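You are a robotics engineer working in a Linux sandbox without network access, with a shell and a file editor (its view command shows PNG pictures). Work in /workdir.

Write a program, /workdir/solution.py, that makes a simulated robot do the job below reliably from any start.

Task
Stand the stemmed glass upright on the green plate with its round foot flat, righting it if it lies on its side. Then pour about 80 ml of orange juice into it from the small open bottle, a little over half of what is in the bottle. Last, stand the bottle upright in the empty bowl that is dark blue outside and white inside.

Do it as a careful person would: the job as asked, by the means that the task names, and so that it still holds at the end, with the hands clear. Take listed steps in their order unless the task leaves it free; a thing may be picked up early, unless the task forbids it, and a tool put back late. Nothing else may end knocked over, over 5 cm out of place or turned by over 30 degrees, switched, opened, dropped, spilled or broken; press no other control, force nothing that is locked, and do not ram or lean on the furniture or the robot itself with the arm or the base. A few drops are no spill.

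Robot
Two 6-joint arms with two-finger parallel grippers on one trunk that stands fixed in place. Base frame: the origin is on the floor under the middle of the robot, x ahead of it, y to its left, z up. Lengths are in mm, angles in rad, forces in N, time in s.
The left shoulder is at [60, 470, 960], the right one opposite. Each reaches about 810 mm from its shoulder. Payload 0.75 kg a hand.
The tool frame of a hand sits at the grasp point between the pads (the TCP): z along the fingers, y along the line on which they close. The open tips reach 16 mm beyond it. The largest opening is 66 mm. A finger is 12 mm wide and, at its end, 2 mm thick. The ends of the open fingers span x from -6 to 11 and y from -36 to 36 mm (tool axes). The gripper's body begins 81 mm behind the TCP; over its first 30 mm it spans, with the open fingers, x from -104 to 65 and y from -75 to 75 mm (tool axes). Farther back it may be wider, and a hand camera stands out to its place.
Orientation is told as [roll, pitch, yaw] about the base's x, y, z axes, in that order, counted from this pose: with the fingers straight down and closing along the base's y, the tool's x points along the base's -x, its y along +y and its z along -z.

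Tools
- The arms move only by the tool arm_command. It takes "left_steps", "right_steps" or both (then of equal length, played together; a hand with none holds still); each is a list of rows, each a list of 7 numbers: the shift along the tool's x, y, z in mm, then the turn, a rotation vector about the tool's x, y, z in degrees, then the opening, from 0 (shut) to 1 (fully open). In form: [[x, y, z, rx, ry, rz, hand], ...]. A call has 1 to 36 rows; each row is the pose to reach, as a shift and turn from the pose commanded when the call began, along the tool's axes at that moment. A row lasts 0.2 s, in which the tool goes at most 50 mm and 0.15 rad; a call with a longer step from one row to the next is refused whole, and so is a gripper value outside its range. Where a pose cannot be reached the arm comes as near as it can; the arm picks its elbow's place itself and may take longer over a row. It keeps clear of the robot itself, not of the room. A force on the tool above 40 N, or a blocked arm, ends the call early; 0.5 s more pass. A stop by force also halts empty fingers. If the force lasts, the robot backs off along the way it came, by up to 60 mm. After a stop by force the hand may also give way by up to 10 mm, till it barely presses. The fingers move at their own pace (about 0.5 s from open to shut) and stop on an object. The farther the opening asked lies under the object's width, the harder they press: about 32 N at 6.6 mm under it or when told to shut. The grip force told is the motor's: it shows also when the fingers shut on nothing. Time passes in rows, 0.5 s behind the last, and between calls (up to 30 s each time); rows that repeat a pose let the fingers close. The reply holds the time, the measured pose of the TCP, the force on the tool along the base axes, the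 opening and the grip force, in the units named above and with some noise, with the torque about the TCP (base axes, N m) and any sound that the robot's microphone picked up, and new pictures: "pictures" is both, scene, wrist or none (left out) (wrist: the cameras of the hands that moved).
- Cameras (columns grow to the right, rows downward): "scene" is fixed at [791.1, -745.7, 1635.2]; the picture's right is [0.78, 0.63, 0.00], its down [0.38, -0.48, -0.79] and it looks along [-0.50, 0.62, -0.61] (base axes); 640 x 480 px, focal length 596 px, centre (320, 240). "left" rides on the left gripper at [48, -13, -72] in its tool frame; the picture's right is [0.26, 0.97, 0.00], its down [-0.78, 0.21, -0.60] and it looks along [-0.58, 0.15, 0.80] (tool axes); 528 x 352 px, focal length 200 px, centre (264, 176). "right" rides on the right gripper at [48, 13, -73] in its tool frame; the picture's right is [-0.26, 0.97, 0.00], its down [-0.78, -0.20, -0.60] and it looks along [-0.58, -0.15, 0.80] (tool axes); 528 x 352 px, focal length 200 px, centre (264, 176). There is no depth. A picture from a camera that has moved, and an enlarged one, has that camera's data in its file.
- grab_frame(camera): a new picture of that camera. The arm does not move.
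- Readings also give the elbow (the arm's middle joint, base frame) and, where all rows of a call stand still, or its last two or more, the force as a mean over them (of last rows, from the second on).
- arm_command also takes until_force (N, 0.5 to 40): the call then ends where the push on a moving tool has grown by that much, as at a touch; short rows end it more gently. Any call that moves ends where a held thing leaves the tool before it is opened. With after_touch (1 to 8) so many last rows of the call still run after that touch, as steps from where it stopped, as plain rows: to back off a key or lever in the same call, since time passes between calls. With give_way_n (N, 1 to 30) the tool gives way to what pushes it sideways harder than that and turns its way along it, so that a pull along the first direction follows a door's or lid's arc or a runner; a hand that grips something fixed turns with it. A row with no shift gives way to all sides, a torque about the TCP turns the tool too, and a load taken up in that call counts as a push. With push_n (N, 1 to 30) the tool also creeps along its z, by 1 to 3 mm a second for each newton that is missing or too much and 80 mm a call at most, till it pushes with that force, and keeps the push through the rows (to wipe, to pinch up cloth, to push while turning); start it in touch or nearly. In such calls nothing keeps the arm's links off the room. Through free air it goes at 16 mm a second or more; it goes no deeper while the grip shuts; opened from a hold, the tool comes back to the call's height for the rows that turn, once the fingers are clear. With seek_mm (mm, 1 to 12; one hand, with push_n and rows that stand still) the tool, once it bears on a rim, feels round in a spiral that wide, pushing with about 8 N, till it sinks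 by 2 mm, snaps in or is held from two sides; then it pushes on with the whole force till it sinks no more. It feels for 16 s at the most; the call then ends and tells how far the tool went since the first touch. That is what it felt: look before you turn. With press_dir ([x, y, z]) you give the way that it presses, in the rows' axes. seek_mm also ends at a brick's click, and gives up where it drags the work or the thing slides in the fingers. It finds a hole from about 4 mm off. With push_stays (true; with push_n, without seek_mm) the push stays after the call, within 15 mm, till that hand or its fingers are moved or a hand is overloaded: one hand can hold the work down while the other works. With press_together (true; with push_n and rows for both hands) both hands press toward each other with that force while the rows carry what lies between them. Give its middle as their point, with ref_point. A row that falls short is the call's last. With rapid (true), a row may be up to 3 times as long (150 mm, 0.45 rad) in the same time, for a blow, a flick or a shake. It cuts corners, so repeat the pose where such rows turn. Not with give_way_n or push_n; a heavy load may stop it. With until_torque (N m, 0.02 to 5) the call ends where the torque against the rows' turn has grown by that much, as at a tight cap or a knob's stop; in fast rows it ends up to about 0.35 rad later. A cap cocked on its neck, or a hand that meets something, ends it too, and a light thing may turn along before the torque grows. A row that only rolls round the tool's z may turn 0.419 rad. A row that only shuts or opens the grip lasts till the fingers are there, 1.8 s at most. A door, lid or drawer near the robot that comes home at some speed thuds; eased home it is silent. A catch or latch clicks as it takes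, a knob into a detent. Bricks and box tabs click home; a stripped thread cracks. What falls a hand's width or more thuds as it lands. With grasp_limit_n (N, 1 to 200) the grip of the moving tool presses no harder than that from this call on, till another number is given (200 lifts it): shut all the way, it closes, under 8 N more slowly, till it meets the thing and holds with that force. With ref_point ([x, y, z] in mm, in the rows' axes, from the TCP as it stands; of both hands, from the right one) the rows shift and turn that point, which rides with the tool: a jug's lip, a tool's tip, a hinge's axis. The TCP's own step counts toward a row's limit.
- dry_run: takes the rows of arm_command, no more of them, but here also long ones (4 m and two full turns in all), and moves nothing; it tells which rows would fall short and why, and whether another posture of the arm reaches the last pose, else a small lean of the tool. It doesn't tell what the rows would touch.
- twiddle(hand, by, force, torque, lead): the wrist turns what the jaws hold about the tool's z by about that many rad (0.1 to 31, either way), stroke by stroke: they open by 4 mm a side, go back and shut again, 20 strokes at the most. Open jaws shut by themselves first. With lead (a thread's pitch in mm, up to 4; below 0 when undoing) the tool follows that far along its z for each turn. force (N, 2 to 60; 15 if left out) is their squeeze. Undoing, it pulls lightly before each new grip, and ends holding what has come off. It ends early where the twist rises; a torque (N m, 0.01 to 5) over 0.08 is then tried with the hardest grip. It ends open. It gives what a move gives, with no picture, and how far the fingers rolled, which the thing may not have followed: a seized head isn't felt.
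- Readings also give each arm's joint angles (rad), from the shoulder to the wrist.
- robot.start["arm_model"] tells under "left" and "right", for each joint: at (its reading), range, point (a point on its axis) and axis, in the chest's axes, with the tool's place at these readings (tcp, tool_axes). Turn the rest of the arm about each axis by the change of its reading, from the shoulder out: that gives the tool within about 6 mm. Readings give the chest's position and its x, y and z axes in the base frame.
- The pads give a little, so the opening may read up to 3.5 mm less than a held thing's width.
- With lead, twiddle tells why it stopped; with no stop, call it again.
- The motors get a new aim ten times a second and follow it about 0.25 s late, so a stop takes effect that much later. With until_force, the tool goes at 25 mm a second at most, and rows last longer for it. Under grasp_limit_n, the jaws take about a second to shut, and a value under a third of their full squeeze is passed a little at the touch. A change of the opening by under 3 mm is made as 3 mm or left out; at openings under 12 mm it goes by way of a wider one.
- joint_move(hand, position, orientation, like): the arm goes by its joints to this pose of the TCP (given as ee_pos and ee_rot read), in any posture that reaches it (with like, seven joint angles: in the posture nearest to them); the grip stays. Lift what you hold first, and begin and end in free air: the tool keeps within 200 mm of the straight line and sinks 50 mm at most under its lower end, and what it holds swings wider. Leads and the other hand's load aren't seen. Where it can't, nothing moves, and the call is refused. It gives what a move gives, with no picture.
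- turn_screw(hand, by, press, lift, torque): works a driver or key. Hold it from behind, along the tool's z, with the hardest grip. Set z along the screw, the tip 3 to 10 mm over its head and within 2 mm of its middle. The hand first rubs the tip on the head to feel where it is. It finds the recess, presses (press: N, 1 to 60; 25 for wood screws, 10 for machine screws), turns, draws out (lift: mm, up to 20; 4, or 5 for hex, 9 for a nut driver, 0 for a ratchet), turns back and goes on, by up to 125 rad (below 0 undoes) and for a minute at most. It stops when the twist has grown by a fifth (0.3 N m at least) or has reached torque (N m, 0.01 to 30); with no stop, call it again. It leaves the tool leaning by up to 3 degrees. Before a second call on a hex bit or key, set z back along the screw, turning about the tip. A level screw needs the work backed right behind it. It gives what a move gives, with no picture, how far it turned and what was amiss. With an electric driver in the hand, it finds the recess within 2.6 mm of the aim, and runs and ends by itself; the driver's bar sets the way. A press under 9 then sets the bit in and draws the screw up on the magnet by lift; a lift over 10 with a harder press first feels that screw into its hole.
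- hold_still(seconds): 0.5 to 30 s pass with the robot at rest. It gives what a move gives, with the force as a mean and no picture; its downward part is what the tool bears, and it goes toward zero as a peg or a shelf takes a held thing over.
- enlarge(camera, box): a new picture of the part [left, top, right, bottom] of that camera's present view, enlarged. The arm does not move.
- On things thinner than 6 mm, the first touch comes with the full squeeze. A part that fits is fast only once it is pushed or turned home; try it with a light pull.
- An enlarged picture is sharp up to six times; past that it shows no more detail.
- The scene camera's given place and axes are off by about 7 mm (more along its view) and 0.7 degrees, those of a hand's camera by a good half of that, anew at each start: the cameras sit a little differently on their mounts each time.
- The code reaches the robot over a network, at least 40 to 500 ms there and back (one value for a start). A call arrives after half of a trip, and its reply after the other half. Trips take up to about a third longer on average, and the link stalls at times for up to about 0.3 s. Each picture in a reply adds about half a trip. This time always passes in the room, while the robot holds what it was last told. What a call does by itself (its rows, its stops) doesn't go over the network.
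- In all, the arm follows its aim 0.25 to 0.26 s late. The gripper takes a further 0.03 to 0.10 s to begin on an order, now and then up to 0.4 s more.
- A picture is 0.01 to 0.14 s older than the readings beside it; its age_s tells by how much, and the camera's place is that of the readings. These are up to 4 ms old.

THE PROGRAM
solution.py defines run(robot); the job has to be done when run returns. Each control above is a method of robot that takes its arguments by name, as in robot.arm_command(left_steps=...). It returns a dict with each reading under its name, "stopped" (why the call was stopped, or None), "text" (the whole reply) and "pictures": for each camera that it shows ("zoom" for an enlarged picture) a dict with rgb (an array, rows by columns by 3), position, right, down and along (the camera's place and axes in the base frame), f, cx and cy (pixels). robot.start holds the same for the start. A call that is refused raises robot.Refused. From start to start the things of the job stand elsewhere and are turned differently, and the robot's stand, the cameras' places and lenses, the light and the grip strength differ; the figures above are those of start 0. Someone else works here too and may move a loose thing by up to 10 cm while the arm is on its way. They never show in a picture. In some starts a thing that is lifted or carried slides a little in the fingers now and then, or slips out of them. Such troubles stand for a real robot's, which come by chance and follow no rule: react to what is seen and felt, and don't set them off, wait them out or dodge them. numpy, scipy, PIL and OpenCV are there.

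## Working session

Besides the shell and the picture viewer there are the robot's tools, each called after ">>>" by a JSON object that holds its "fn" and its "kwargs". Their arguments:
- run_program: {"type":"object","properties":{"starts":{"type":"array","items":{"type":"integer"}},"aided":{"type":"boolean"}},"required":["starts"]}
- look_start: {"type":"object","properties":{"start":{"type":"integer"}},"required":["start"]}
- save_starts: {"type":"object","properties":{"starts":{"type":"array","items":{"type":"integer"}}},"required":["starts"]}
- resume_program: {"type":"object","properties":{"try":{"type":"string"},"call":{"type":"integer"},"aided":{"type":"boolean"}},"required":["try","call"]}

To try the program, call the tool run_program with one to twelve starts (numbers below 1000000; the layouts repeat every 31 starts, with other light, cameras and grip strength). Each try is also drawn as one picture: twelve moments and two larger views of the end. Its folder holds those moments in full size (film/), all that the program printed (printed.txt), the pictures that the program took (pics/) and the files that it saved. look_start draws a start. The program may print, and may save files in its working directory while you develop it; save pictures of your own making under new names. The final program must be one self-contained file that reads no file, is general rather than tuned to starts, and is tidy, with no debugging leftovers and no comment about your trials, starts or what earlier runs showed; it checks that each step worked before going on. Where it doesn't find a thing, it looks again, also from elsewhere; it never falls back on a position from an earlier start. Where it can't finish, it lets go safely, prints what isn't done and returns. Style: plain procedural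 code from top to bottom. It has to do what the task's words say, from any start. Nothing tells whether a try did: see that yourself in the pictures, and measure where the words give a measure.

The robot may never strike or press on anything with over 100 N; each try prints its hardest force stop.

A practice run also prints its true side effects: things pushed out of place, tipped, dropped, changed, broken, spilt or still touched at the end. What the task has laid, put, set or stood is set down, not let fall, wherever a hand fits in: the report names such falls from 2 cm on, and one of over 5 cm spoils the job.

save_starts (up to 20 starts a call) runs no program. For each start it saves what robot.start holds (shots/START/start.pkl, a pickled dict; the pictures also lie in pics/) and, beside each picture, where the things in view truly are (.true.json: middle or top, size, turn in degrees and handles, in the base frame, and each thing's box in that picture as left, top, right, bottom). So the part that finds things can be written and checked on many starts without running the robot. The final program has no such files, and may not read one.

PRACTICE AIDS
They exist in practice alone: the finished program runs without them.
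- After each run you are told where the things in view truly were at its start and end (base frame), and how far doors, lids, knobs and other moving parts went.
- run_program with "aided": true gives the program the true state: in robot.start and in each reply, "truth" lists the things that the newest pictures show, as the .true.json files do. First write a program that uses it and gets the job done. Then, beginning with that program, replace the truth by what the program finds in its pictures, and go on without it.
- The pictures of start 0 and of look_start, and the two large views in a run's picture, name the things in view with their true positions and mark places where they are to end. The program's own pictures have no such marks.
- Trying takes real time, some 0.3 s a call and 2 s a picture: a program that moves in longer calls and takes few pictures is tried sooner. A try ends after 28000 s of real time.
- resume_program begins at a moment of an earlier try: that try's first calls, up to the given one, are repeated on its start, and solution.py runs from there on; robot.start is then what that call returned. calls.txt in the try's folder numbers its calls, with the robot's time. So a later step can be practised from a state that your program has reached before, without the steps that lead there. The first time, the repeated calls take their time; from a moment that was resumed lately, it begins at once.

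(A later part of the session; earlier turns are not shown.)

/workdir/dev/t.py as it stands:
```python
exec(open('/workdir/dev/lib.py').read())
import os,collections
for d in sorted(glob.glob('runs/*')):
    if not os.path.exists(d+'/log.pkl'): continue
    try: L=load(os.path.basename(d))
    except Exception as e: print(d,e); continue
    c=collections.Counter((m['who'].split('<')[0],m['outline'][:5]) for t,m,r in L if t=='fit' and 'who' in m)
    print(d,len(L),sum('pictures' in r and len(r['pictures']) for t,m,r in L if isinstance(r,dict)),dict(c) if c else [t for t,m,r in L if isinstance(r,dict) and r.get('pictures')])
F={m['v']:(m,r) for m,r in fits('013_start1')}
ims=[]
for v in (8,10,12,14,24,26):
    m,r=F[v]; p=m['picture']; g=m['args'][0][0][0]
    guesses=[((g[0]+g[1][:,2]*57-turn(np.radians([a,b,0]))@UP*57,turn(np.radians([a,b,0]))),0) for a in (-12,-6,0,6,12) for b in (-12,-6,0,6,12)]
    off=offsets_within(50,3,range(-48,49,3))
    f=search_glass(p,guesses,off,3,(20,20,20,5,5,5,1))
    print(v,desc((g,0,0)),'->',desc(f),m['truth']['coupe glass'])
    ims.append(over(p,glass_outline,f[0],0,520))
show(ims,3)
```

View /workdir/dev/v.png

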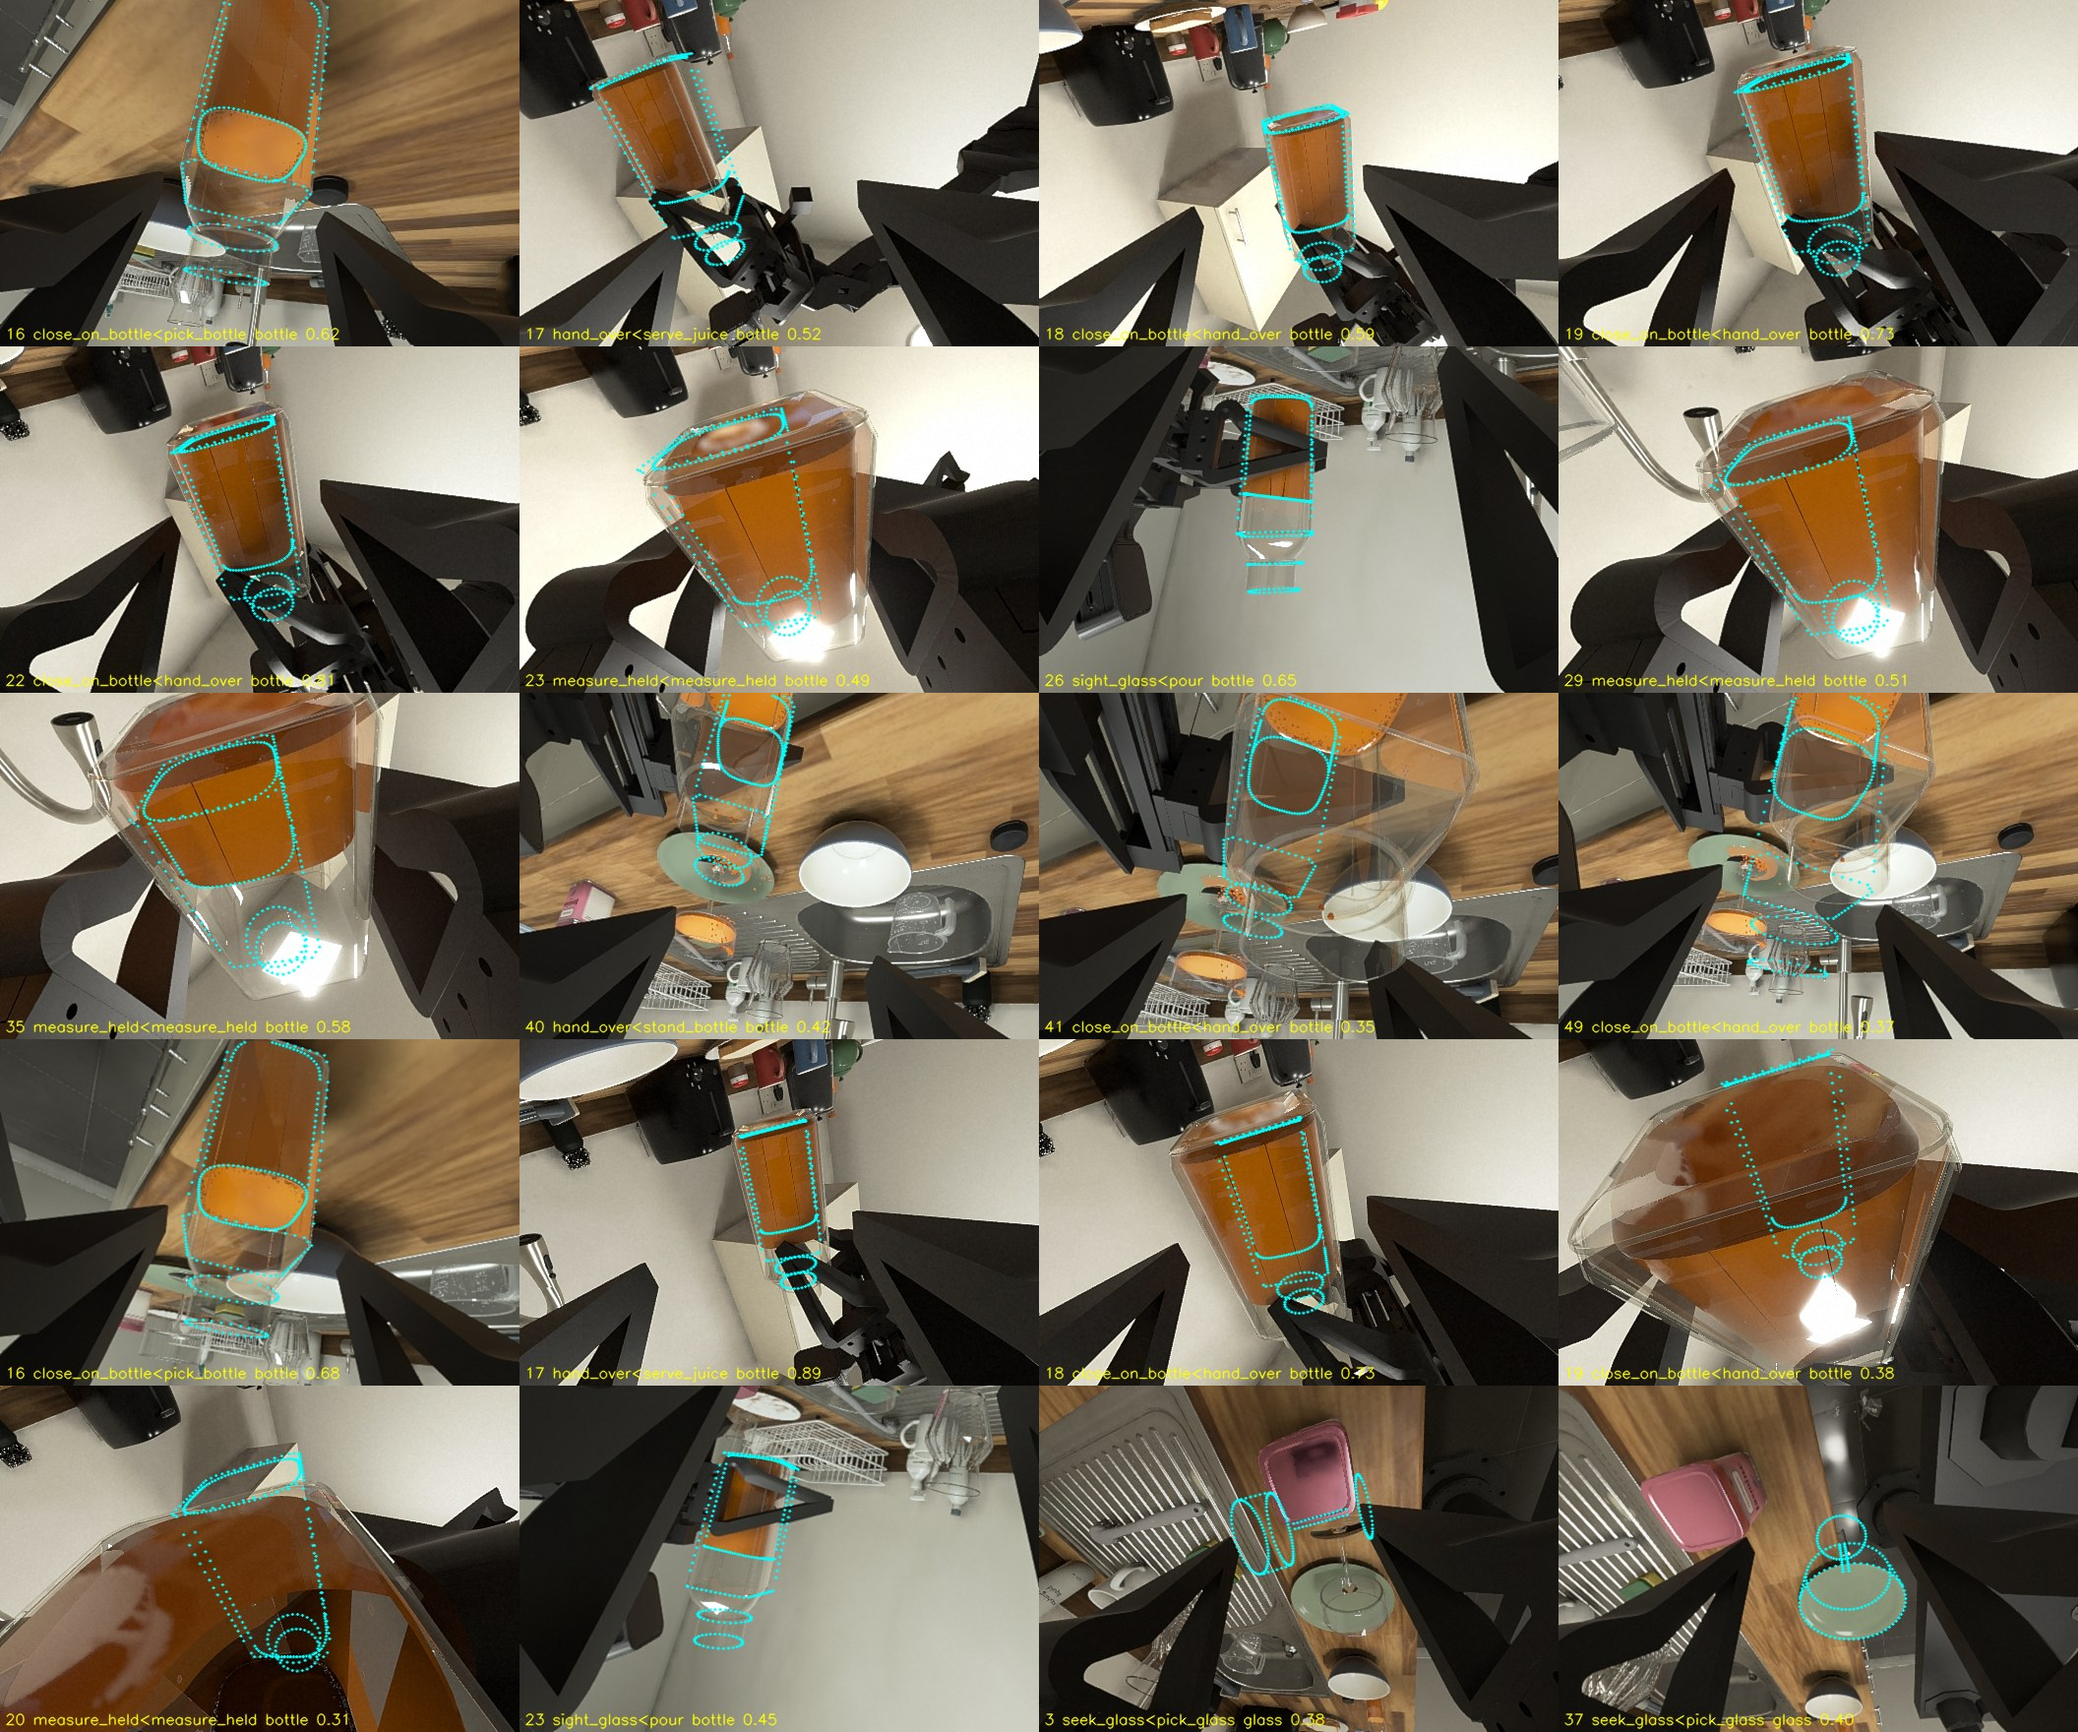

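```bash
cd /workdir; sed -i "s#glob.glob('runs/\*')#glob.glob('runs/00[6-9]*')+glob.glob('runs/01*')#; s#    c=collections#    if len(L[0])!=3: print(d,'old',len(L)); continue\n    c=collections#" dev/t.py; python dev/t.py 2>&1 | cut -c1-330
```

```text
runs/006_start0 old 12
runs/006_start1 old 12
runs/006_start12 old 12
runs/006_start14 old 12
runs/006_start20 old 12
runs/006_start3 old 12
runs/006_start5 old 12
runs/006_start6 old 12
runs/009_start0 17 7 {('find_dish', 'plate'): 1, ('search', 'glass'): 3}
runs/009_start3 19 7 {('find_dish', 'plate'): 1, ('search', 'glass'): 3}
runs/010_start0 62 17 {('find_dish', 'plate'): 11, ('search', 'glass'): 13}
runs/010_start3 62 17 {('find_dish', 'plate'): 11, ('search', 'glass'): 13}
runs/011_start0 170 48 {('find_dish', 'plate'): 5, ('search', 'glass'): 6, ('search', 'bottl'): 28, ('find_dish', 'bowl_'): 1}
runs/012_start0 179 44 {('seek_dish', 'plate'): 1, ('stand_glass', 'plate'): 2, ('seek_glass', 'glass'): 2, ('stand_glass', 'glass'): 4, ('stand_in', 'plate'): 2, ('stand_in', 'glass'): 2, ('seek_bottle', 'bottl'): 1, ('pick_bottle', 'bottl'): 1, ('close_on_bottle', 'bottl'): 6, ('hand_over', 'bottl'): 2, ('held_level', 'bottl')
runs/013_start1 279 75 {('seek_dish', 'plate'): 10, ('stand_glass', 'plate'): 10, ('seek_glass', 'glass'): 9, ('pick_glass', 'glass'): 3, ('stand_in', 'plate'): 11, ('stand_in', 'glass'): 11, ('glass_on_plate', 'plate'): 9, ('glass_on_plate', 'glass'): 9}
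runs/013_start2 361 78 {('seek_dish', 'plate'): 1, ('stand_glass', 'plate'): 1, ('seek_glass', 'glass'): 1, ('pick_glass', 'glass'): 3, ('stand_in', 'plate'): 2, ('stand_in', 'glass'): 2, ('glass_on_plate', 'plate'): 2, ('glass_on_plate', 'glass'): 2, ('seek_bottle', 'bottl'): 1, ('pick_bottle', 'bottl'): 1, ('close_on_bottle', 
runs/013_start3 154 34 {('seek_dish', 'plate'): 10, ('stand_glass', 'plate'): 10, ('seek_glass', 'glass'): 10, ('pick_glass', 'glass'): 1}
runs/013_start4 227 49 {('seek_dish', 'plate'): 9, ('stand_glass', 'plate'): 2, ('seek_glass', 'glass'): 1, ('pick_glass', 'glass'): 3, ('stand_in', 'plate'): 2, ('stand_in', 'glass'): 2, ('glass_on_plate', 'plate'): 4, ('glass_on_plate', 'glass'): 4, ('seek_bottle', 'bottl'): 1, ('pick_bottle', 'bottl'): 1, ('close_on_bottle', 
8 [ 455.8 -185.9  970. ] tilt 3.4 az 38 yaw 34.7 lev 0.0 m 0.00 -> [ 488.3 -221.6  972.9] tilt 12.8 az -59 yaw 0.8 lev 0.0 m 0.47 {'name': 'coupe glass', 'centre': [458.0, -174.0, 1049.0], 'size': [106.0, 106.0, 154.0], 'yaw': -158.0, 'tilt': 17, 'foot_top_z': [956.0, 1143.0]}
10 [ 455.6 -184.2  930.3] tilt 0.6 az 64 yaw 38.6 lev 0.0 m 0.00 -> [ 419.9 -175.5  931.4] tilt 14.6 az 47 yaw 89.4 lev 0.0 m 0.49 {'name': 'coupe glass', 'centre': [426.0, -160.0, 1004.0], 'size': [106.0, 106.0, 154.0], 'yaw': -154.0, 'tilt': 15, 'foot_top_z': [912.0, 1096.0]}
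12 [ 454.4 -184.   934.5] tilt 1.0 az -117 yaw 37.9 lev 0.0 m 0.00 -> [ 439.7 -170.9  952.6] tilt 12.4 az 49 yaw 89.5 lev 0.0 m 0.49 {'name': 'coupe glass', 'centre': [442.0, -154.0, 1027.0], 'size': [106.0, 106.0, 154.0], 'yaw': -155.0, 'tilt': 12, 'foot_top_z': [936.0, 1117.0]}
14 [ 456.5 -184.2  934.7] tilt 0.3 az 167 yaw 39.3 lev 0.0 m 0.00 -> [ 438.1 -153.5  942.4] tilt 11.6 az 52 yaw 89.3 lev 0.0 m 0.46 {'name': 'coupe glass', 'centre': [441.0, -139.0, 1016.0], 'size': [106.0, 106.0, 154.0], 'yaw': -153.0, 'tilt': 12, 'foot_top_z': [926.0, 1106.0]}
24 [ 455.5 -186.1  988.3] tilt 1.1 az 41 yaw 34.5 lev 0.0 m 0.00 -> [ 448.9 -194.   991.9] tilt 13.7 az 40 yaw 89.6 lev 0.0 m 0.53 {'name': 'coupe glass', 'centre': [455.0, -177.0, 1067.0], 'size': [106.0, 106.0, 154.0], 'yaw': -161.0, 'tilt': 14, 'foot_top_z': [975.0, 1158.0]}
26 [ 457.6 -182.5  932.3] tilt 0.2 az -26 yaw 40.4 lev 0.0 m 0.00 -> [ 418.4 -164.   950.3] tilt 13.9 az 56 yaw 89.2 lev 0.0 m 0.47 {'name': 'coupe glass', 'centre': [420.0, -146.0, 1023.0], 'size': [106.0, 106.0, 154.0], 'yaw': -155.0, 'tilt': 14, 'foot_top_z': [931.0, 1116.0]}
```

```bash
cd /workdir; ls; wc -l src/*.py dev/*.py; cat build.sh; cat src/a_base.py
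```

```text
build.sh
dev
pics
runs
shots
solution.py
src
start0
  102 src/a_base.py
  330 src/b_vision.py
  170 src/c_motion.py
  420 src/d_task.py
    8 dev/aid.py
   18 dev/exp1.py
   22 dev/lib.py
  101 dev/lib0.py
   17 dev/list.py
   14 dev/mont.py
   12 dev/reach.py
   19 dev/t.py
   89 dev/tail.py
   15 dev/viz.py
    9 dev/vm.py
 1346 total
#!/bin/bash
# usage: build.sh [extra dev files...]
cd /workdir; cat src/*.py "$@" > solution.py; python -c "import ast;ast.parse(open('solution.py').read())"; wc -l solution.py
"""Stand a stemmed glass on a plate, pour 80 ml of juice into it, and stand the bottle in a bowl.

Lengths are in mm. A pose is a pair (position, 3 x 3 matrix of axes) in the base frame. The arms'
readings are some degrees off, so every fine move goes by what a camera sees relative to a hand,
or by what it sees of two things at once.
"""
from types import SimpleNamespace

import cv2
import numpy as np
from scipy.spatial.transform import Rotation

COUNTER = 900.0
WANTED_ML = 80.0
UP = np.array([0.0, 0.0, 1.0])
UNMOVED = (np.zeros(3), np.eye(3))
WORKSPACE = (np.array([450.0, 0.0, COUNTER]), 520.0)       # middle and radius of what the hands reach of the counter
TRIES = 10                                                 # how many troubles are worked round before giving up

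# The robot.
HANDS = ("left", "right")
OTHER = {"left": "right", "right": "left"}
SHOULDERS = {"left": np.array([60.0, 470.0, 960.0]), "right": np.array([60.0, -470.0, 960.0])}
UPPER_ARM = (59.55, 300.0)                                 # the elbow's place: ahead of and above the shoulder
FOREARM = 300.0
HAND_LENGTH = 199.7
RESTING = {"left": ((230, 300, 1170), 60), "right": ((230, -260, 1170), 10)}  # place and dip, clear of the counter
FINGERS_DOWN = np.diag([-1.0, 1.0, -1.0])

# The things, each in its own frame: origin in the middle of its base, z along its axis.
GLASS_HEIGHT = 154.0
GLASS_RINGS = ((39.7, 0.8), (49.5, 110.0), (52.5, 153.3))  # radius and height of foot, bowl's base, rim
STEM = ((3.8, 22.0), (3.8, 92.0))                          # radius and height at both ends
GLASS_WALL = ((50.7, 116.0), (52.7, 149.0))
BOTTLE_HEIGHT = 127.5
BOTTLE_HALF_WIDTH = 23.8
BOTTLE_CHAMFER = 4.5
BOTTLE_SHOULDER = 94.0
BOTTLE_NECK = (18.2, 112.0)
BOTTLE_MOUTH = (16.0, 127.5)
JUICE_HALF_WIDTH = 23.2
JUICE_POWER = 3.2                                          # the cavity's section is a superellipse
JUICE_FLOOR = 2.0
ML_PER_MM = 1.94
SPILLING = ((10, 20, 34, 50.5, 67.5, 81, 92), (95, 90, 85, 80, 75, 70, 64))  # juice levels, and the tilts at which they run over

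# The grasps: height on the thing, and how far the fingers dip while it is upright.
GLASS_GRIP, GLASS_DIP = 57.0, 18.0
CARRY_GRIP, CARRY_DIP = 80.0, 52.0                         # the left hand on the bottle
POUR_GRIP, POUR_DIP = 36.0, 2.0                            # the right hand on the bottle
POUR_ASIDE, POUR_ABOVE = 100.0, 40.0                       # that grasp from the middle of the glass's rim, while pouring
HANDOVER = np.array([330.0, 100.0, 1050.0])                # the bottle's base when it changes hands


# ---------------------------------------------------------------- geometry

def unit(v):
    return np.asarray(v, float) / np.linalg.norm(v, axis=-1, keepdims=True)


def turn(vector):
    return Rotation.from_rotvec(vector).as_matrix()


def turn_of(matrix):
    return Rotation.from_matrix(matrix).as_rotvec()


def angle(a, b):
    """Angle between two directions, in degrees."""
    return np.degrees(np.arccos(np.clip(unit(a) @ unit(b), -1, 1)))


def swing(a, b):
    """The smallest turn that takes direction a to direction b."""
    axis = np.cross(unit(a), unit(b))
    return turn(axis / max(np.linalg.norm(axis), 1e-9) * np.radians(angle(a, b)))


def heading(azimuth):
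    return np.array([np.cos(np.radians(azimuth)), np.sin(np.radians(azimuth)), 0.0])


def azimuth_of(v):
    return np.degrees(np.arctan2(v[1], v[0]))


def level_distance(a, b):
    return np.hypot(a[0] - b[0], a[1] - b[1])


def yawed(azimuth):
    return turn(UP * np.radians(azimuth))


def compose(a, b):
    return a[0] + a[1] @ b[0], a[1] @ b[1]


def inverse(a):
    return -a[1].T @ a[0], a[1].T
```

```bash
cd /workdir; cat src/b_vision.py
```

```text
# ---------------------------------------------------------------- pictures

def axes_of(picture):
    return np.column_stack([picture["right"], picture["down"], picture["along"]])


def camera_of(picture):
    return np.array(picture["position"], float), axes_of(picture)


def seen_from(picture, camera):
    """The same picture with another pose of its camera."""
    return dict(picture, position=camera[0], right=camera[1][:, 0], down=camera[1][:, 1], along=camera[1][:, 2])


def project(picture, points):
    local = (points - picture["position"]) @ axes_of(picture)
    return local[..., :2] / np.maximum(local[..., 2:], 1.0) * picture["f"] + [picture["cx"] - 0.5, picture["cy"] - 0.5]


def pixels_per_mm(picture, point):
    return picture["f"] / max((point - picture["position"]) @ picture["along"], 1.0)


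def in_picture(picture, pixels, margin=2):
    rows, columns = picture["rgb"].shape[:2]
    return (pixels >= margin).all(-1) & (pixels < [columns - margin, rows - margin]).all(-1)


def sample(image, pixels):
    grid = pixels.reshape(len(pixels), -1, 2).astype(np.float32)
    values = cv2.remap(image, grid, None, cv2.INTER_LINEAR, borderMode=cv2.BORDER_REPLICATE)
    return values.reshape(pixels.shape[:-1] + (-1,))


def log_colours(picture, blur=0.8):
    return np.log(cv2.GaussianBlur(picture["rgb"].astype(np.float32), (0, 0), blur) + 10)


def ramp(values, low, high):
    return np.clip((values - low) / (high - low), 0, 1)


def orangeness(picture):
    red, green, blue = cv2.split(log_colours(picture))
    return ramp(red - blue, 0.4, 1.6) * ramp(red - green, 0.2, 0.4) * ramp(red - green, 1.25, 1.05)


def greenness(picture):
    red, green, blue = cv2.split(log_colours(picture))
    return ramp(green - red, -0.12, -0.04) * ramp(2 * green - red - blue, 0.04, 0.14) * ramp(green, 3.7, 4.1)


def whiteness(picture):
    red, green, blue = cv2.split(log_colours(picture))
    return ramp(np.abs(red - blue), 0.6, 0.4) * ramp(2 * green - red - blue, 0.3, 0.2) * ramp(blue, 4.3, 4.8)


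# ---------------------------------------------------------------- outlines
# An outline takes the camera's place and the vertical (both in the thing's frame) and the juice
# level. It gives points, their tangents, and how far each point rises with the level.

def ring(radius, height, count):
    a = np.linspace(0, 2 * np.pi, count, endpoint=False)
    out = np.column_stack([np.cos(a), np.sin(a), np.zeros(count)])
    return out * radius + UP * height, np.cross(UP, out), np.zeros(count)


def flanks(eye, low, high, count):
    """The two lines along which a round wall is seen from the side; low and high: radius, height."""
    aside = np.degrees(np.arccos(min(low[0] / max(np.hypot(*eye[:2]), 1e-6), 1.0)))
    points = [heading(azimuth_of(eye) + sign * aside) * radius + UP * z
              for sign in (-1, 1) for radius, z in np.linspace(low, high, count)]
    return np.array(points), np.tile(UP, (2 * count, 1)), np.zeros(2 * count)


def joined(*parts):
    return tuple(np.concatenate(field) for field in zip(*parts))


def glass_outline(eye, up, level):
    foot, base, rim = GLASS_RINGS
    return joined(ring(*foot, 48), ring(*base, 60), ring(*rim, 60), flanks(eye, *STEM, 14), flanks(eye, *GLASS_WALL, 6))


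def juice_section(count):
    a = np.linspace(0, 2 * np.pi, count, endpoint=False)
    ray = np.column_stack([np.cos(a), np.sin(a), np.zeros(count)])
    points = JUICE_HALF_WIDTH * ray / (np.abs(ray) ** JUICE_POWER).sum(1, keepdims=True) ** (1 / JUICE_POWER)
    return points, unit(np.sign(ray) * np.abs(ray) ** (JUICE_POWER - 1))


def bottle_section():
    a, b = BOTTLE_HALF_WIDTH, BOTTLE_HALF_WIDTH - BOTTLE_CHAMFER
    side = np.array([(a, y, 0) for y in np.linspace(-b, b, 12)] + [((a + b) / 2, (a + b) / 2, 0)])
    out = np.array([(1, 0, 0)] * 12 + [unit((1, 1, 0))])
    quarters = [yawed(k * 90).T for k in range(4)]
    return np.vstack([side @ q for q in quarters]), np.vstack([out @ q for q in quarters])


def column(eye, section, normals, low, tops, rises):
    """What shows of an upright column: the near edge of its base, its two flanks, its top edge."""
    tangents = np.cross(UP, normals)
    floor, top = section + UP * low, section + np.outer(tops, UP)
    facing = ((eye - section) * normals).sum(1) > 0
    on_floor = facing | (eye[2] < low)
    on_top = facing | (eye[2] > tops.mean() + 15)
    parts = [(floor[on_floor], tangents[on_floor], np.zeros(on_floor.sum())),
             (top[on_top], unit(np.roll(top, -1, 0) - np.roll(top, 1, 0))[on_top], np.full(on_top.sum(), rises))]
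    aside = np.cross(section - eye, eye)[:, 2] / np.linalg.norm((section - eye)[:, :2], axis=1)
    share = np.linspace(0.1, 0.9, 16)
    for i in (aside.argmin(), aside.argmax()):
        parts.append((floor[i] + np.outer(share, top[i] - floor[i]), np.tile(UP, (16, 1)), np.zeros(16)))
    return joined(*parts)


def bottle_outline(eye, up, level):
    """The bottle, about upright, with its juice."""
    wall, wall_normals = bottle_section()
    juice, juice_normals = juice_section(88)
    return joined(column(eye, wall, wall_normals, 1.0, np.full(len(wall), BOTTLE_SHOULDER), 0.0),
                  column(eye, juice, juice_normals, JUICE_FLOOR, level - juice @ up / up[2], 1.0),
                  ring(*BOTTLE_NECK, 30), ring(*BOTTLE_MOUTH, 30))


def traced(picture, outline, pose, level):
    """An outline as a picture would show it: points (base frame), pixels, normals, rise."""
    position, axes = pose
    points, tangents, rise = outline((picture["position"] - position) @ axes, axes[2], level)
    points = position + points @ axes.T
    pixels = project(picture, points)
    along = project(picture, points + 0.1 * tangents @ axes.T) - pixels
    normals = unit(along[:, ::-1] * [-1, 1] + 1e-9)
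    seen = in_picture(picture, pixels)
    return points[seen], pixels[seen], normals[seen], rise[seen], len(seen)


def edge_profiles(image, pixels, normals, reach):
    """Strength of an edge (0 to 1) that runs along the outline, at whole pixels to both sides."""
    across = np.arange(-reach - 3, reach + 4)[None, :, None, None] * normals[:, None, None]
    along = np.arange(-3, 4, 1.5)[None, None, :, None] * (normals[:, ::-1] * [-1, 1])[:, None, None]
    profiles = sample(image, pixels[:, None, None] + across + along).mean(2)
    energy = (np.diff(profiles, axis=1) ** 2).mean(2)
    strength = np.sqrt(sum(w * energy[:, k:k + 2 * reach + 1] for k, w in enumerate((.07, .17, .26, .26, .17, .07))))
    return strength


def fit_outline(picture, image, outline, pose, spread, reach, level=0.0, faint=0.02):
    """Moves a thing till its outline lies on the image's edges.

    spread holds how far it may stray from the given pose: mm along x, y, z, degrees about them,
    mm of level. Gives pose, level and the share of the outline that has an edge under it.
    """
    position, axes = pose
    weight = np.diag(1 / (np.array(spread, float) * [1, 1, 1, *np.radians([1, 1, 1]), 1]) ** 2)
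    pivot = outline(UP * 1e3 + 500, UP, level)[0].mean(0) * UP
    strayed = np.zeros(7)
    scale = pixels_per_mm(picture, position + axes @ pivot)
    for width in np.geomspace(max(reach * scale, 2.5), 1.5, 14):
        points, pixels, normals, rise, _ = traced(picture, outline, (position, axes), level)
        if len(points) < 12:
            return (position, axes), level, 0.0
        span = int(2 * width) + 1
        offsets = np.arange(-span, span + 1)
        strength = edge_profiles(image, pixels, normals, span)
        peaks = (strength[:, 1:-1] >= strength[:, :-2]) & (strength[:, 1:-1] > strength[:, 2:])
        merit = np.pad(peaks, ((0, 0), (1, 1))) * strength ** 2 / (strength ** 2 + faint ** 2)
        best = np.clip((merit * np.exp(-0.5 * (offsets / width) ** 2)).argmax(1), 1, 2 * span - 1)
        index = np.arange(len(points))
        before, peak, after = (strength[index, best + k] for k in (-1, 0, 1))
        miss = offsets[best] + np.clip(0.5 * (before - after) / np.minimum(before - 2 * peak + after, -1e-9), -1, 1)
        centre = position + axes @ pivot
        slope = np.column_stack([((project(picture, points + 0.01 * e) - pixels) * normals).sum(1) * 100 for e in np.eye(3)])
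        jacobian = np.column_stack([slope, np.cross(points - centre, slope), slope @ axes[:, 2] * rise])
        step = np.zeros(7)
        for softness in (1.0, 0.5, 0.35):
            trust = merit[index, best] / (1 + ((miss - jacobian @ step) / (softness * width + 0.3)) ** 2)
            trust /= (0.5 * width + 0.5) ** 2
            step = np.linalg.solve(jacobian.T * trust @ jacobian + weight, jacobian.T * trust @ miss - weight @ strayed)
        strayed += step
        axes = turn(step[3:6]) @ axes
        position = centre + step[:3] - axes @ pivot
        level += step[6]
    count = traced(picture, outline, (position, axes), level)[4]
    return (position, axes), level, (merit[index, best] * np.exp(-0.5 * (miss / 1.2) ** 2)).sum() / count


# ---------------------------------------------------------------- finding things

def edge_directions(picture, blur):
    """Per pixel, the direction across the edges near it, as a vector at the doubled angle.

    What a pixel shares with its wider surroundings, such as the grain of wood, is taken out.
    """
    image = log_colours(picture)
    image -= cv2.GaussianBlur(image, (0, 0), 3)
    gx, gy = (cv2.Sobel(image, cv2.CV_32F, a, 1 - a, scale=1 / 8) for a in (1, 0))
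    xx, yy, xy = (cv2.GaussianBlur(v.mean(2), (0, 0), 1.2) for v in (gx * gx, gy * gy, gx * gy))
    field = np.dstack([xx - yy, 2 * xy]) / (xx + yy + 3 * np.median(xx + yy))[..., None]
    return cv2.GaussianBlur(field, (0, 0), blur) - cv2.GaussianBlur(field, (0, 0), 4 * blur)


def offsets_within(radius, step, lifts=(0,)):
    steps = np.arange(-(radius // step), radius // step + 1) * step
    return np.array([(x, y, z) for x in steps for y in steps for z in lifts if np.hypot(x, y) <= radius])


def sample_shifted(picture, image, points, offsets):
    """An image's values at points (base frame), for each of many offsets of them."""
    camera = axes_of(picture)
    local = ((points - picture["position"]) @ camera).astype(np.float32) + (offsets @ camera).astype(np.float32)[:, None]
    pixels = local[..., :2] / np.maximum(local[..., 2:], 1) * np.float32(picture["f"])
    pixels += np.float32([picture["cx"] - 0.5, picture["cy"] - 0.5])
    return np.concatenate([cv2.remap(image, pixels[i:i + 30000], None, cv2.INTER_LINEAR) for i in range(0, len(pixels), 30000)])


def likeliest(guesses, offsets, grain, score, count):
    """Of all guesses (pose, level) at all offsets, those that score best and differ from each other."""
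    found = []
    for pose, level in guesses:
        scores = score(pose, level)
        for _ in range(max(2, count // len(guesses))):
            best = scores.argmax()
            found.append((scores[best], (pose[0] + offsets[best], pose[1]), level))
            scores[np.linalg.norm(offsets - offsets[best], axis=1) < 3 * grain] = -np.inf
    return [f[1:] for f in sorted(found, key=lambda f: -f[0])[:count]]


def edge_agreement(picture, field, outline, pose, level, offsets):
    """How well the picture's edges run along an outline, at each offset."""
    points, tangents, _ = outline((picture["position"] - pose[0]) @ pose[1], pose[1][2], level)
    points, tangents = pose[0] + points[::2] @ pose[1].T, tangents[::2] @ pose[1].T
    along = project(picture, points + 0.1 * tangents) - project(picture, points)
    doubled = 2 * np.arctan2(along[:, 0], -along[:, 1])
    values = sample_shifted(picture, field, points, offsets)
    return (values[..., 0] @ np.cos(doubled) + values[..., 1] @ np.sin(doubled)) / len(points)


def search_glass(picture, guesses, offsets, grain, spread):
    """The best fit of the glass, as fit_outline gives it, among guesses laid at all offsets."""
    field = edge_directions(picture, max(grain / 2 * pixels_per_mm(picture, guesses[0][0][0]), 0.8))
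    starts = likeliest(guesses, offsets, grain, lambda p, l: edge_agreement(picture, field, glass_outline, p, l, offsets), 10)
    image = log_colours(picture)
    return max((fit_outline(picture, image, glass_outline, pose, spread, grain) for pose, _ in starts), key=lambda fit: fit[2])


def juice_contrast(picture, colour, pose, level, offsets, margin):
    """How much more orange it is within the juice's silhouette than around it, at each offset."""
    section = juice_section(40)[0]
    body = pose[0] + np.vstack([section + UP * JUICE_FLOOR, section + UP * level]) @ pose[1].T
    hull = body[cv2.convexHull(project(picture, body).astype(np.float32), returnPoints=False)[:, 0]]
    hull = np.vstack([hull, hull[:1]])
    way = np.concatenate([[0], np.cumsum(np.linalg.norm(np.diff(project(picture, hull), axis=0), axis=1))])
    edge = np.column_stack([np.interp(np.linspace(0, way[-1], 48, endpoint=False), way, c) for c in hull.T])
    outward = unit(np.cross(np.roll(edge, -1, 0) - np.roll(edge, 1, 0), edge - picture["position"]))
    outward *= np.sign(((edge - edge.mean(0)) * outward).sum())
    inside = np.vstack([edge - margin * outward, (edge[::4] + edge.mean(0)) / 2])
    means = [sample_shifted(picture, colour, points, offsets).mean(1) for points in (inside, edge + margin * outward)]
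    return means[0] - means[1]


def search_bottle(picture, guesses, offsets, grain, spread):
    """The best fit of the bottle among guesses laid at all offsets; its match includes the juice's colour."""
    blur = max(grain / 2 * pixels_per_mm(picture, guesses[0][0][0]), 0.8)
    colour, field, image = orangeness(picture), edge_directions(picture, blur), log_colours(picture)
    blurred = cv2.GaussianBlur(colour, (0, 0), blur)

    def score(pose, level):
        return (juice_contrast(picture, blurred, pose, level, offsets, grain)
                + 1.5 * edge_agreement(picture, field, bottle_outline, pose, level, offsets))

    fits = []
    for pose, level in likeliest(guesses, offsets, grain, score, 10):
        pose, level, match = fit_outline(picture, image, bottle_outline, pose, spread, grain, level, 0.03)
        fits.append((pose, level, match + juice_contrast(picture, colour, pose, level, np.zeros((1, 3)), 3)[0] / 2))
    return max(fits, key=lambda fit: fit[2])


def juice_level(picture, bottle):
    """The level of the juice in a bottle that is seen from close by and from below, against the room."""
    section, normals = juice_section(88)
    eye = (picture["position"] - bottle[0]) @ bottle[1]
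    near = section[normals @ unit(eye * [1, 1, 0]) > 0.85]
    levels = np.arange(8, BOTTLE_SHOULDER, 0.1)
    up = bottle[1][2]
    points = near + (levels[:, None] - near @ up / up[2])[..., None] * UP
    colours = sample(log_colours(picture), project(picture, bottle[0] + points @ bottle[1].T))
    tint = np.median(colours[..., 0] - colours[..., 2], axis=1)
    return levels[np.cumsum(ramp(tint, 0.5, 0.9) - 0.5).argmax()]


def dish_contrast(picture, colour, radius, centres):
    """How much more of a colour there is in a level disc than around it, for each of many centres."""
    inside = np.vstack([ring(radius * share, 0, count)[0] for share, count in ((0.25, 6), (0.55, 12), (0.85, 18))])
    means = [sample_shifted(picture, colour, centres[0] + points, centres - centres[0]).mean(1)
             for points in (inside, ring(radius * 1.25, 0, 24)[0])]
    return means[0] - means[1]


def find_dish(picture, dish, around, within, slack):
    """Pose of the plate or the bowl within some mm of a place, or None. slack: the camera's error in degrees."""
    def outline(*_):
        return ring(*dish.rim, 120)

    (radius, height), colour, image = dish.rim, dish.colour(picture), log_colours(picture)
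    standing = (np.array([around[0], around[1], COUNTER]), np.eye(3))
    wide, near = offsets_within(within, radius / 8), offsets_within(36, 4, range(-24, 25, 8))
    spots = likeliest([(standing, 0)], wide, radius / 3, lambda p, _: dish_contrast(picture, colour, radius, p[0] + UP * height + wide), 4)
    best, most = None, 0.0
    for spot, _ in spots:
        if dish_contrast(picture, colour, radius, spot[0][None] + UP * height)[0] < 0.2:
            continue
        field = edge_directions(picture, max(2 * pixels_per_mm(picture, spot[0]), 0.8))
        starts = likeliest([(spot, 0)], near, 4, lambda p, l: edge_agreement(picture, field, outline, p, l, near), 4)
        for start, reach in [(spot, 18)] + [(start, 6) for start, _ in starts]:
            pose, _, match = fit_outline(picture, image, outline, start, (25, 25, 20, slack, slack, 1, 1), reach, faint=0.05)
            contrast = dish_contrast(picture, colour, radius, pose[0][None] + pose[1][:, 2] * height)[0]
            if contrast > 0.2 and match > 0.45 and contrast * match ** 3 > most:
                best, most = pose, contrast * match ** 3
    return best


# The dishes: their colour inside, radius and height of the rim, height of the floor.
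PLATE = SimpleNamespace(name="plate", colour=greenness, rim=(100.0, 19.0), floor=6.0)
BOWL = SimpleNamespace(name="bowl", colour=whiteness, rim=(75.0, 67.0), floor=8.0)

# What is carried: its width in the fingers, its search and the least match of a fit that is believed.
GLASS = SimpleNamespace(name="glass", height=GLASS_HEIGHT, width=2 * STEM[0][0], search=search_glass, match=0.25)
BOTTLE = SimpleNamespace(name="bottle", height=BOTTLE_HEIGHT, width=2 * BOTTLE_HALF_WIDTH, search=search_bottle, match=0.3)
```

```bash
cd /workdir; cat src/c_motion.py
```

```text
# ---------------------------------------------------------------- the arms

class Trouble(Exception):
    """A step did not work."""


def hand_axes(azimuth, dip):
    """Axes of a hand whose fingers point to an azimuth and dip below the level."""
    return Rotation.from_euler("ZY", [azimuth, dip - 90], degrees=True).as_matrix() @ FINGERS_DOWN


def bearing(hand, position):
    return azimuth_of(position - SHOULDERS[hand])


def facing(hand, position, dip):
    """The pose at a position in which the fingers point away from the shoulder."""
    return np.array(position, float), hand_axes(bearing(hand, position), dip)


def in_arm_plane(hand, pose):
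    """The pose turned so that the fingers point away from the shoulder; the wrist can't lock there."""
    return pose[0], yawed(bearing(hand, pose[0]) - azimuth_of(pose[1][:, 2])) @ pose[1]


def drawn_back(pose, distance):
    return pose[0] - pose[1][:, 2] * distance, pose[1]


def raised(pose, height):
    return pose[0] + UP * height, pose[1]


def posture(hand, pose):
    """The seven joint angles for a pose, with the forearm rolled least, or None if out of reach."""
    wrist = drawn_back(pose, HAND_LENGTH)[0] - SHOULDERS[hand]
    span, upper, crook = np.linalg.norm(wrist), np.hypot(*UPPER_ARM), np.arctan2(*UPPER_ARM)
    if not 110 < span < upper + FOREARM - 4:
        return None
    waist = np.arctan2(wrist[1], wrist[0])
    shoulder = np.arccos(wrist[2] / span) - np.arccos((upper ** 2 + span ** 2 - FOREARM ** 2) / (2 * upper * span)) - crook
    elbow = np.pi - np.arccos((upper ** 2 + FOREARM ** 2 - span ** 2) / (2 * upper * FOREARM)) + crook
    forearm = turn(UP * waist) @ turn([0, shoulder + elbow - np.pi / 2, 0])
    rest = forearm.T @ pose[1] @ FINGERS_DOWN @ turn([0, np.pi / 2, 0])
    side = -1.0 if rest[2, 0] > 0 else 1.0
    roll, bend = np.arctan2(side * rest[1, 0], -side * rest[2, 0]), side * np.arccos(np.clip(rest[0, 0], -1, 1))
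    rest = (turn([roll, 0, 0]) @ turn([0, bend, 0])).T @ rest
    if not (-1.75 < shoulder < 1.17 and elbow < 3.0 and -1.75 < bend < 2.12):
        return None
    mirror = -1.0 if hand == "left" else 1.0
    return np.array([mirror * waist, shoulder, 0, elbow, mirror * roll, bend, mirror * np.arctan2(rest[2, 1], rest[1, 1])])


def first_in_reach(hand, ways):
    """The first of several ways, each a list of poses, that the arm can take whole."""
    for way in ways:
        if all(posture(hand, pose) is not None for pose in way):
            return way
    raise Trouble(f"a place lies beyond the {hand} arm's reach")


def hand_pose(reading, hand):
    axes = Rotation.from_euler("xyz", reading[hand + "_ee_rot"]).as_matrix() @ FINGERS_DOWN
    return np.array(reading[hand + "_ee_pos"], float), axes


def grip_width(rig, hand):
    return rig.reading[hand + "_grip_width"]


def take_reply(rig, hand, reply, aim):
    """Notes a move's readings and the pose that the arm now aims at."""
    rig.reading, rig.trim[hand] = reply, UNMOVED
    failure = reply["stopped"] or ("out of reach" in reply["text"] and "out of reach")
    rig.aim[hand] = hand_pose(reply, hand) if failure else aim
    if failure:
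        raise Trouble(f"the {hand} arm did not get through: {failure}")
    if hand == rig.holder and grip_width(rig, hand) < 2.5:
        raise Trouble(f"the {rig.thing.name} has slipped out")


def follow(rig, hand, poses):
    """Moves a hand through poses, one every 0.2 s."""
    for first in range(0, len(poses), 36):
        part = poses[first:first + 36]
        steps = [compose(inverse(rig.aim[hand]), pose) for pose in part]
        rows = [[*map(float, shift), *map(float, np.degrees(turn_of(axes))), rig.opening[hand]] for shift, axes in steps]
        take_reply(rig, hand, rig.robot.arm_command(**{hand + "_steps": rows}), part[-1])


def eased(rows):
    """Shares of a way that starts and ends gently and is nowhere faster than that many even rows."""
    count = max(int(np.ceil(rows * np.pi / 2)), 1)
    return [*(0.5 - 0.5 * np.cos(np.pi * np.arange(1, count + 1) / count)), 1.0]


def glide(rig, hand, pose, speed=160.0):
    """Moves the hand's aim along a straight line to a pose."""
    position, axes = rig.aim[hand]
    shift, twist = pose[0] - position, turn_of(pose[1] @ axes.T)
    shares = eased(5 * max(np.linalg.norm(shift), 300 * np.linalg.norm(twist)) / speed)
    follow(rig, hand, [(position + shift * share, turn(twist * share) @ axes) for share in shares])


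def aim_for(rig, hand, pose):
    """The aim that brings the hand's reading to a pose, if it goes on trailing its aim as now."""
    position, axes = hand_pose(rig.reading, hand)
    return rig.aim[hand][0] + pose[0] - position, pose[1] @ axes.T @ rig.aim[hand][1]


def settle(rig, hand, pose, speed=80.0, plane=False, rounds=5):
    """Brings the hand's reading to a pose against the joints' friction, most exactly sideways."""
    for _ in range(rounds):
        shift, axes = compose(inverse(hand_pose(rig.reading, hand)), pose)
        if abs(shift[1]) < 1.5 and np.linalg.norm(shift) < 3.5 and np.linalg.norm(turn_of(axes)) < 0.025:
            return
        aim = aim_for(rig, hand, pose)
        glide(rig, hand, in_arm_plane(hand, aim) if plane else aim, speed)


def travel(rig, hand, pose):
    """Takes a hand through free air to a pose, by its joints."""
    joints = posture(hand, first_in_reach(hand, [[pose]])[0])
    angles = Rotation.from_matrix(pose[1] @ FINGERS_DOWN).as_euler("xyz")
    try:
        reply = rig.robot.joint_move(hand=hand, position=pose[0].tolist(), orientation=angles.tolist(), like=joints.tolist())
    except rig.robot.Refused as refusal:
        raise Trouble(f"the {hand} arm has no way there: {refusal}")
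    take_reply(rig, hand, reply, pose)


def touch_down(rig, hand):
    """Lowers a hand in small steps till what it holds bears on something, so that the hand stays behind."""
    play = 27
    stalled = 0
    for _ in range(16):
        height = hand_pose(rig.reading, hand)[0][2]
        glide(rig, hand, raised(rig.aim[hand], -3))
        sunk = height - hand_pose(rig.reading, hand)[0][2]
        if sunk > 2:
            play, stalled = 4.5, 0
        else:
            stalled += 3 - sunk
        if stalled >= play:
            return
    raise Trouble("nothing was felt under the thing in the hand")


def rest(rig, hand):
    travel(rig, hand, facing(hand, *RESTING[hand]))


def set_grip(rig, hand, opening):
    rig.opening[hand] = opening
    follow(rig, hand, [rig.aim[hand]] * 4)


def look(rig, camera, middle, radius):
    """A new picture, enlarged to what lies within a radius of a point."""
    view = rig.robot.start["pictures"][camera]
    if camera != "scene":
        view = seen_from(view, compose(rig.trim[camera], compose(hand_pose(rig.reading, camera), rig.mount[camera])))
    circle = ring(radius, 0, 16)[0]
    corners = project(view, middle + np.vstack([np.roll(circle, k, axis=1) for k in range(3)]))
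    size = np.array(view["rgb"].shape[1::-1])
    low = np.clip(corners.min(0), 0, size - 60)
    high = np.clip(corners.max(0), low + 60, size)
    picture = rig.robot.enlarge(camera=camera, box=[*map(int, low), *map(int, high)])["pictures"]["zoom"]
    return seen_from(picture, compose(rig.trim[camera], camera_of(picture)))
```

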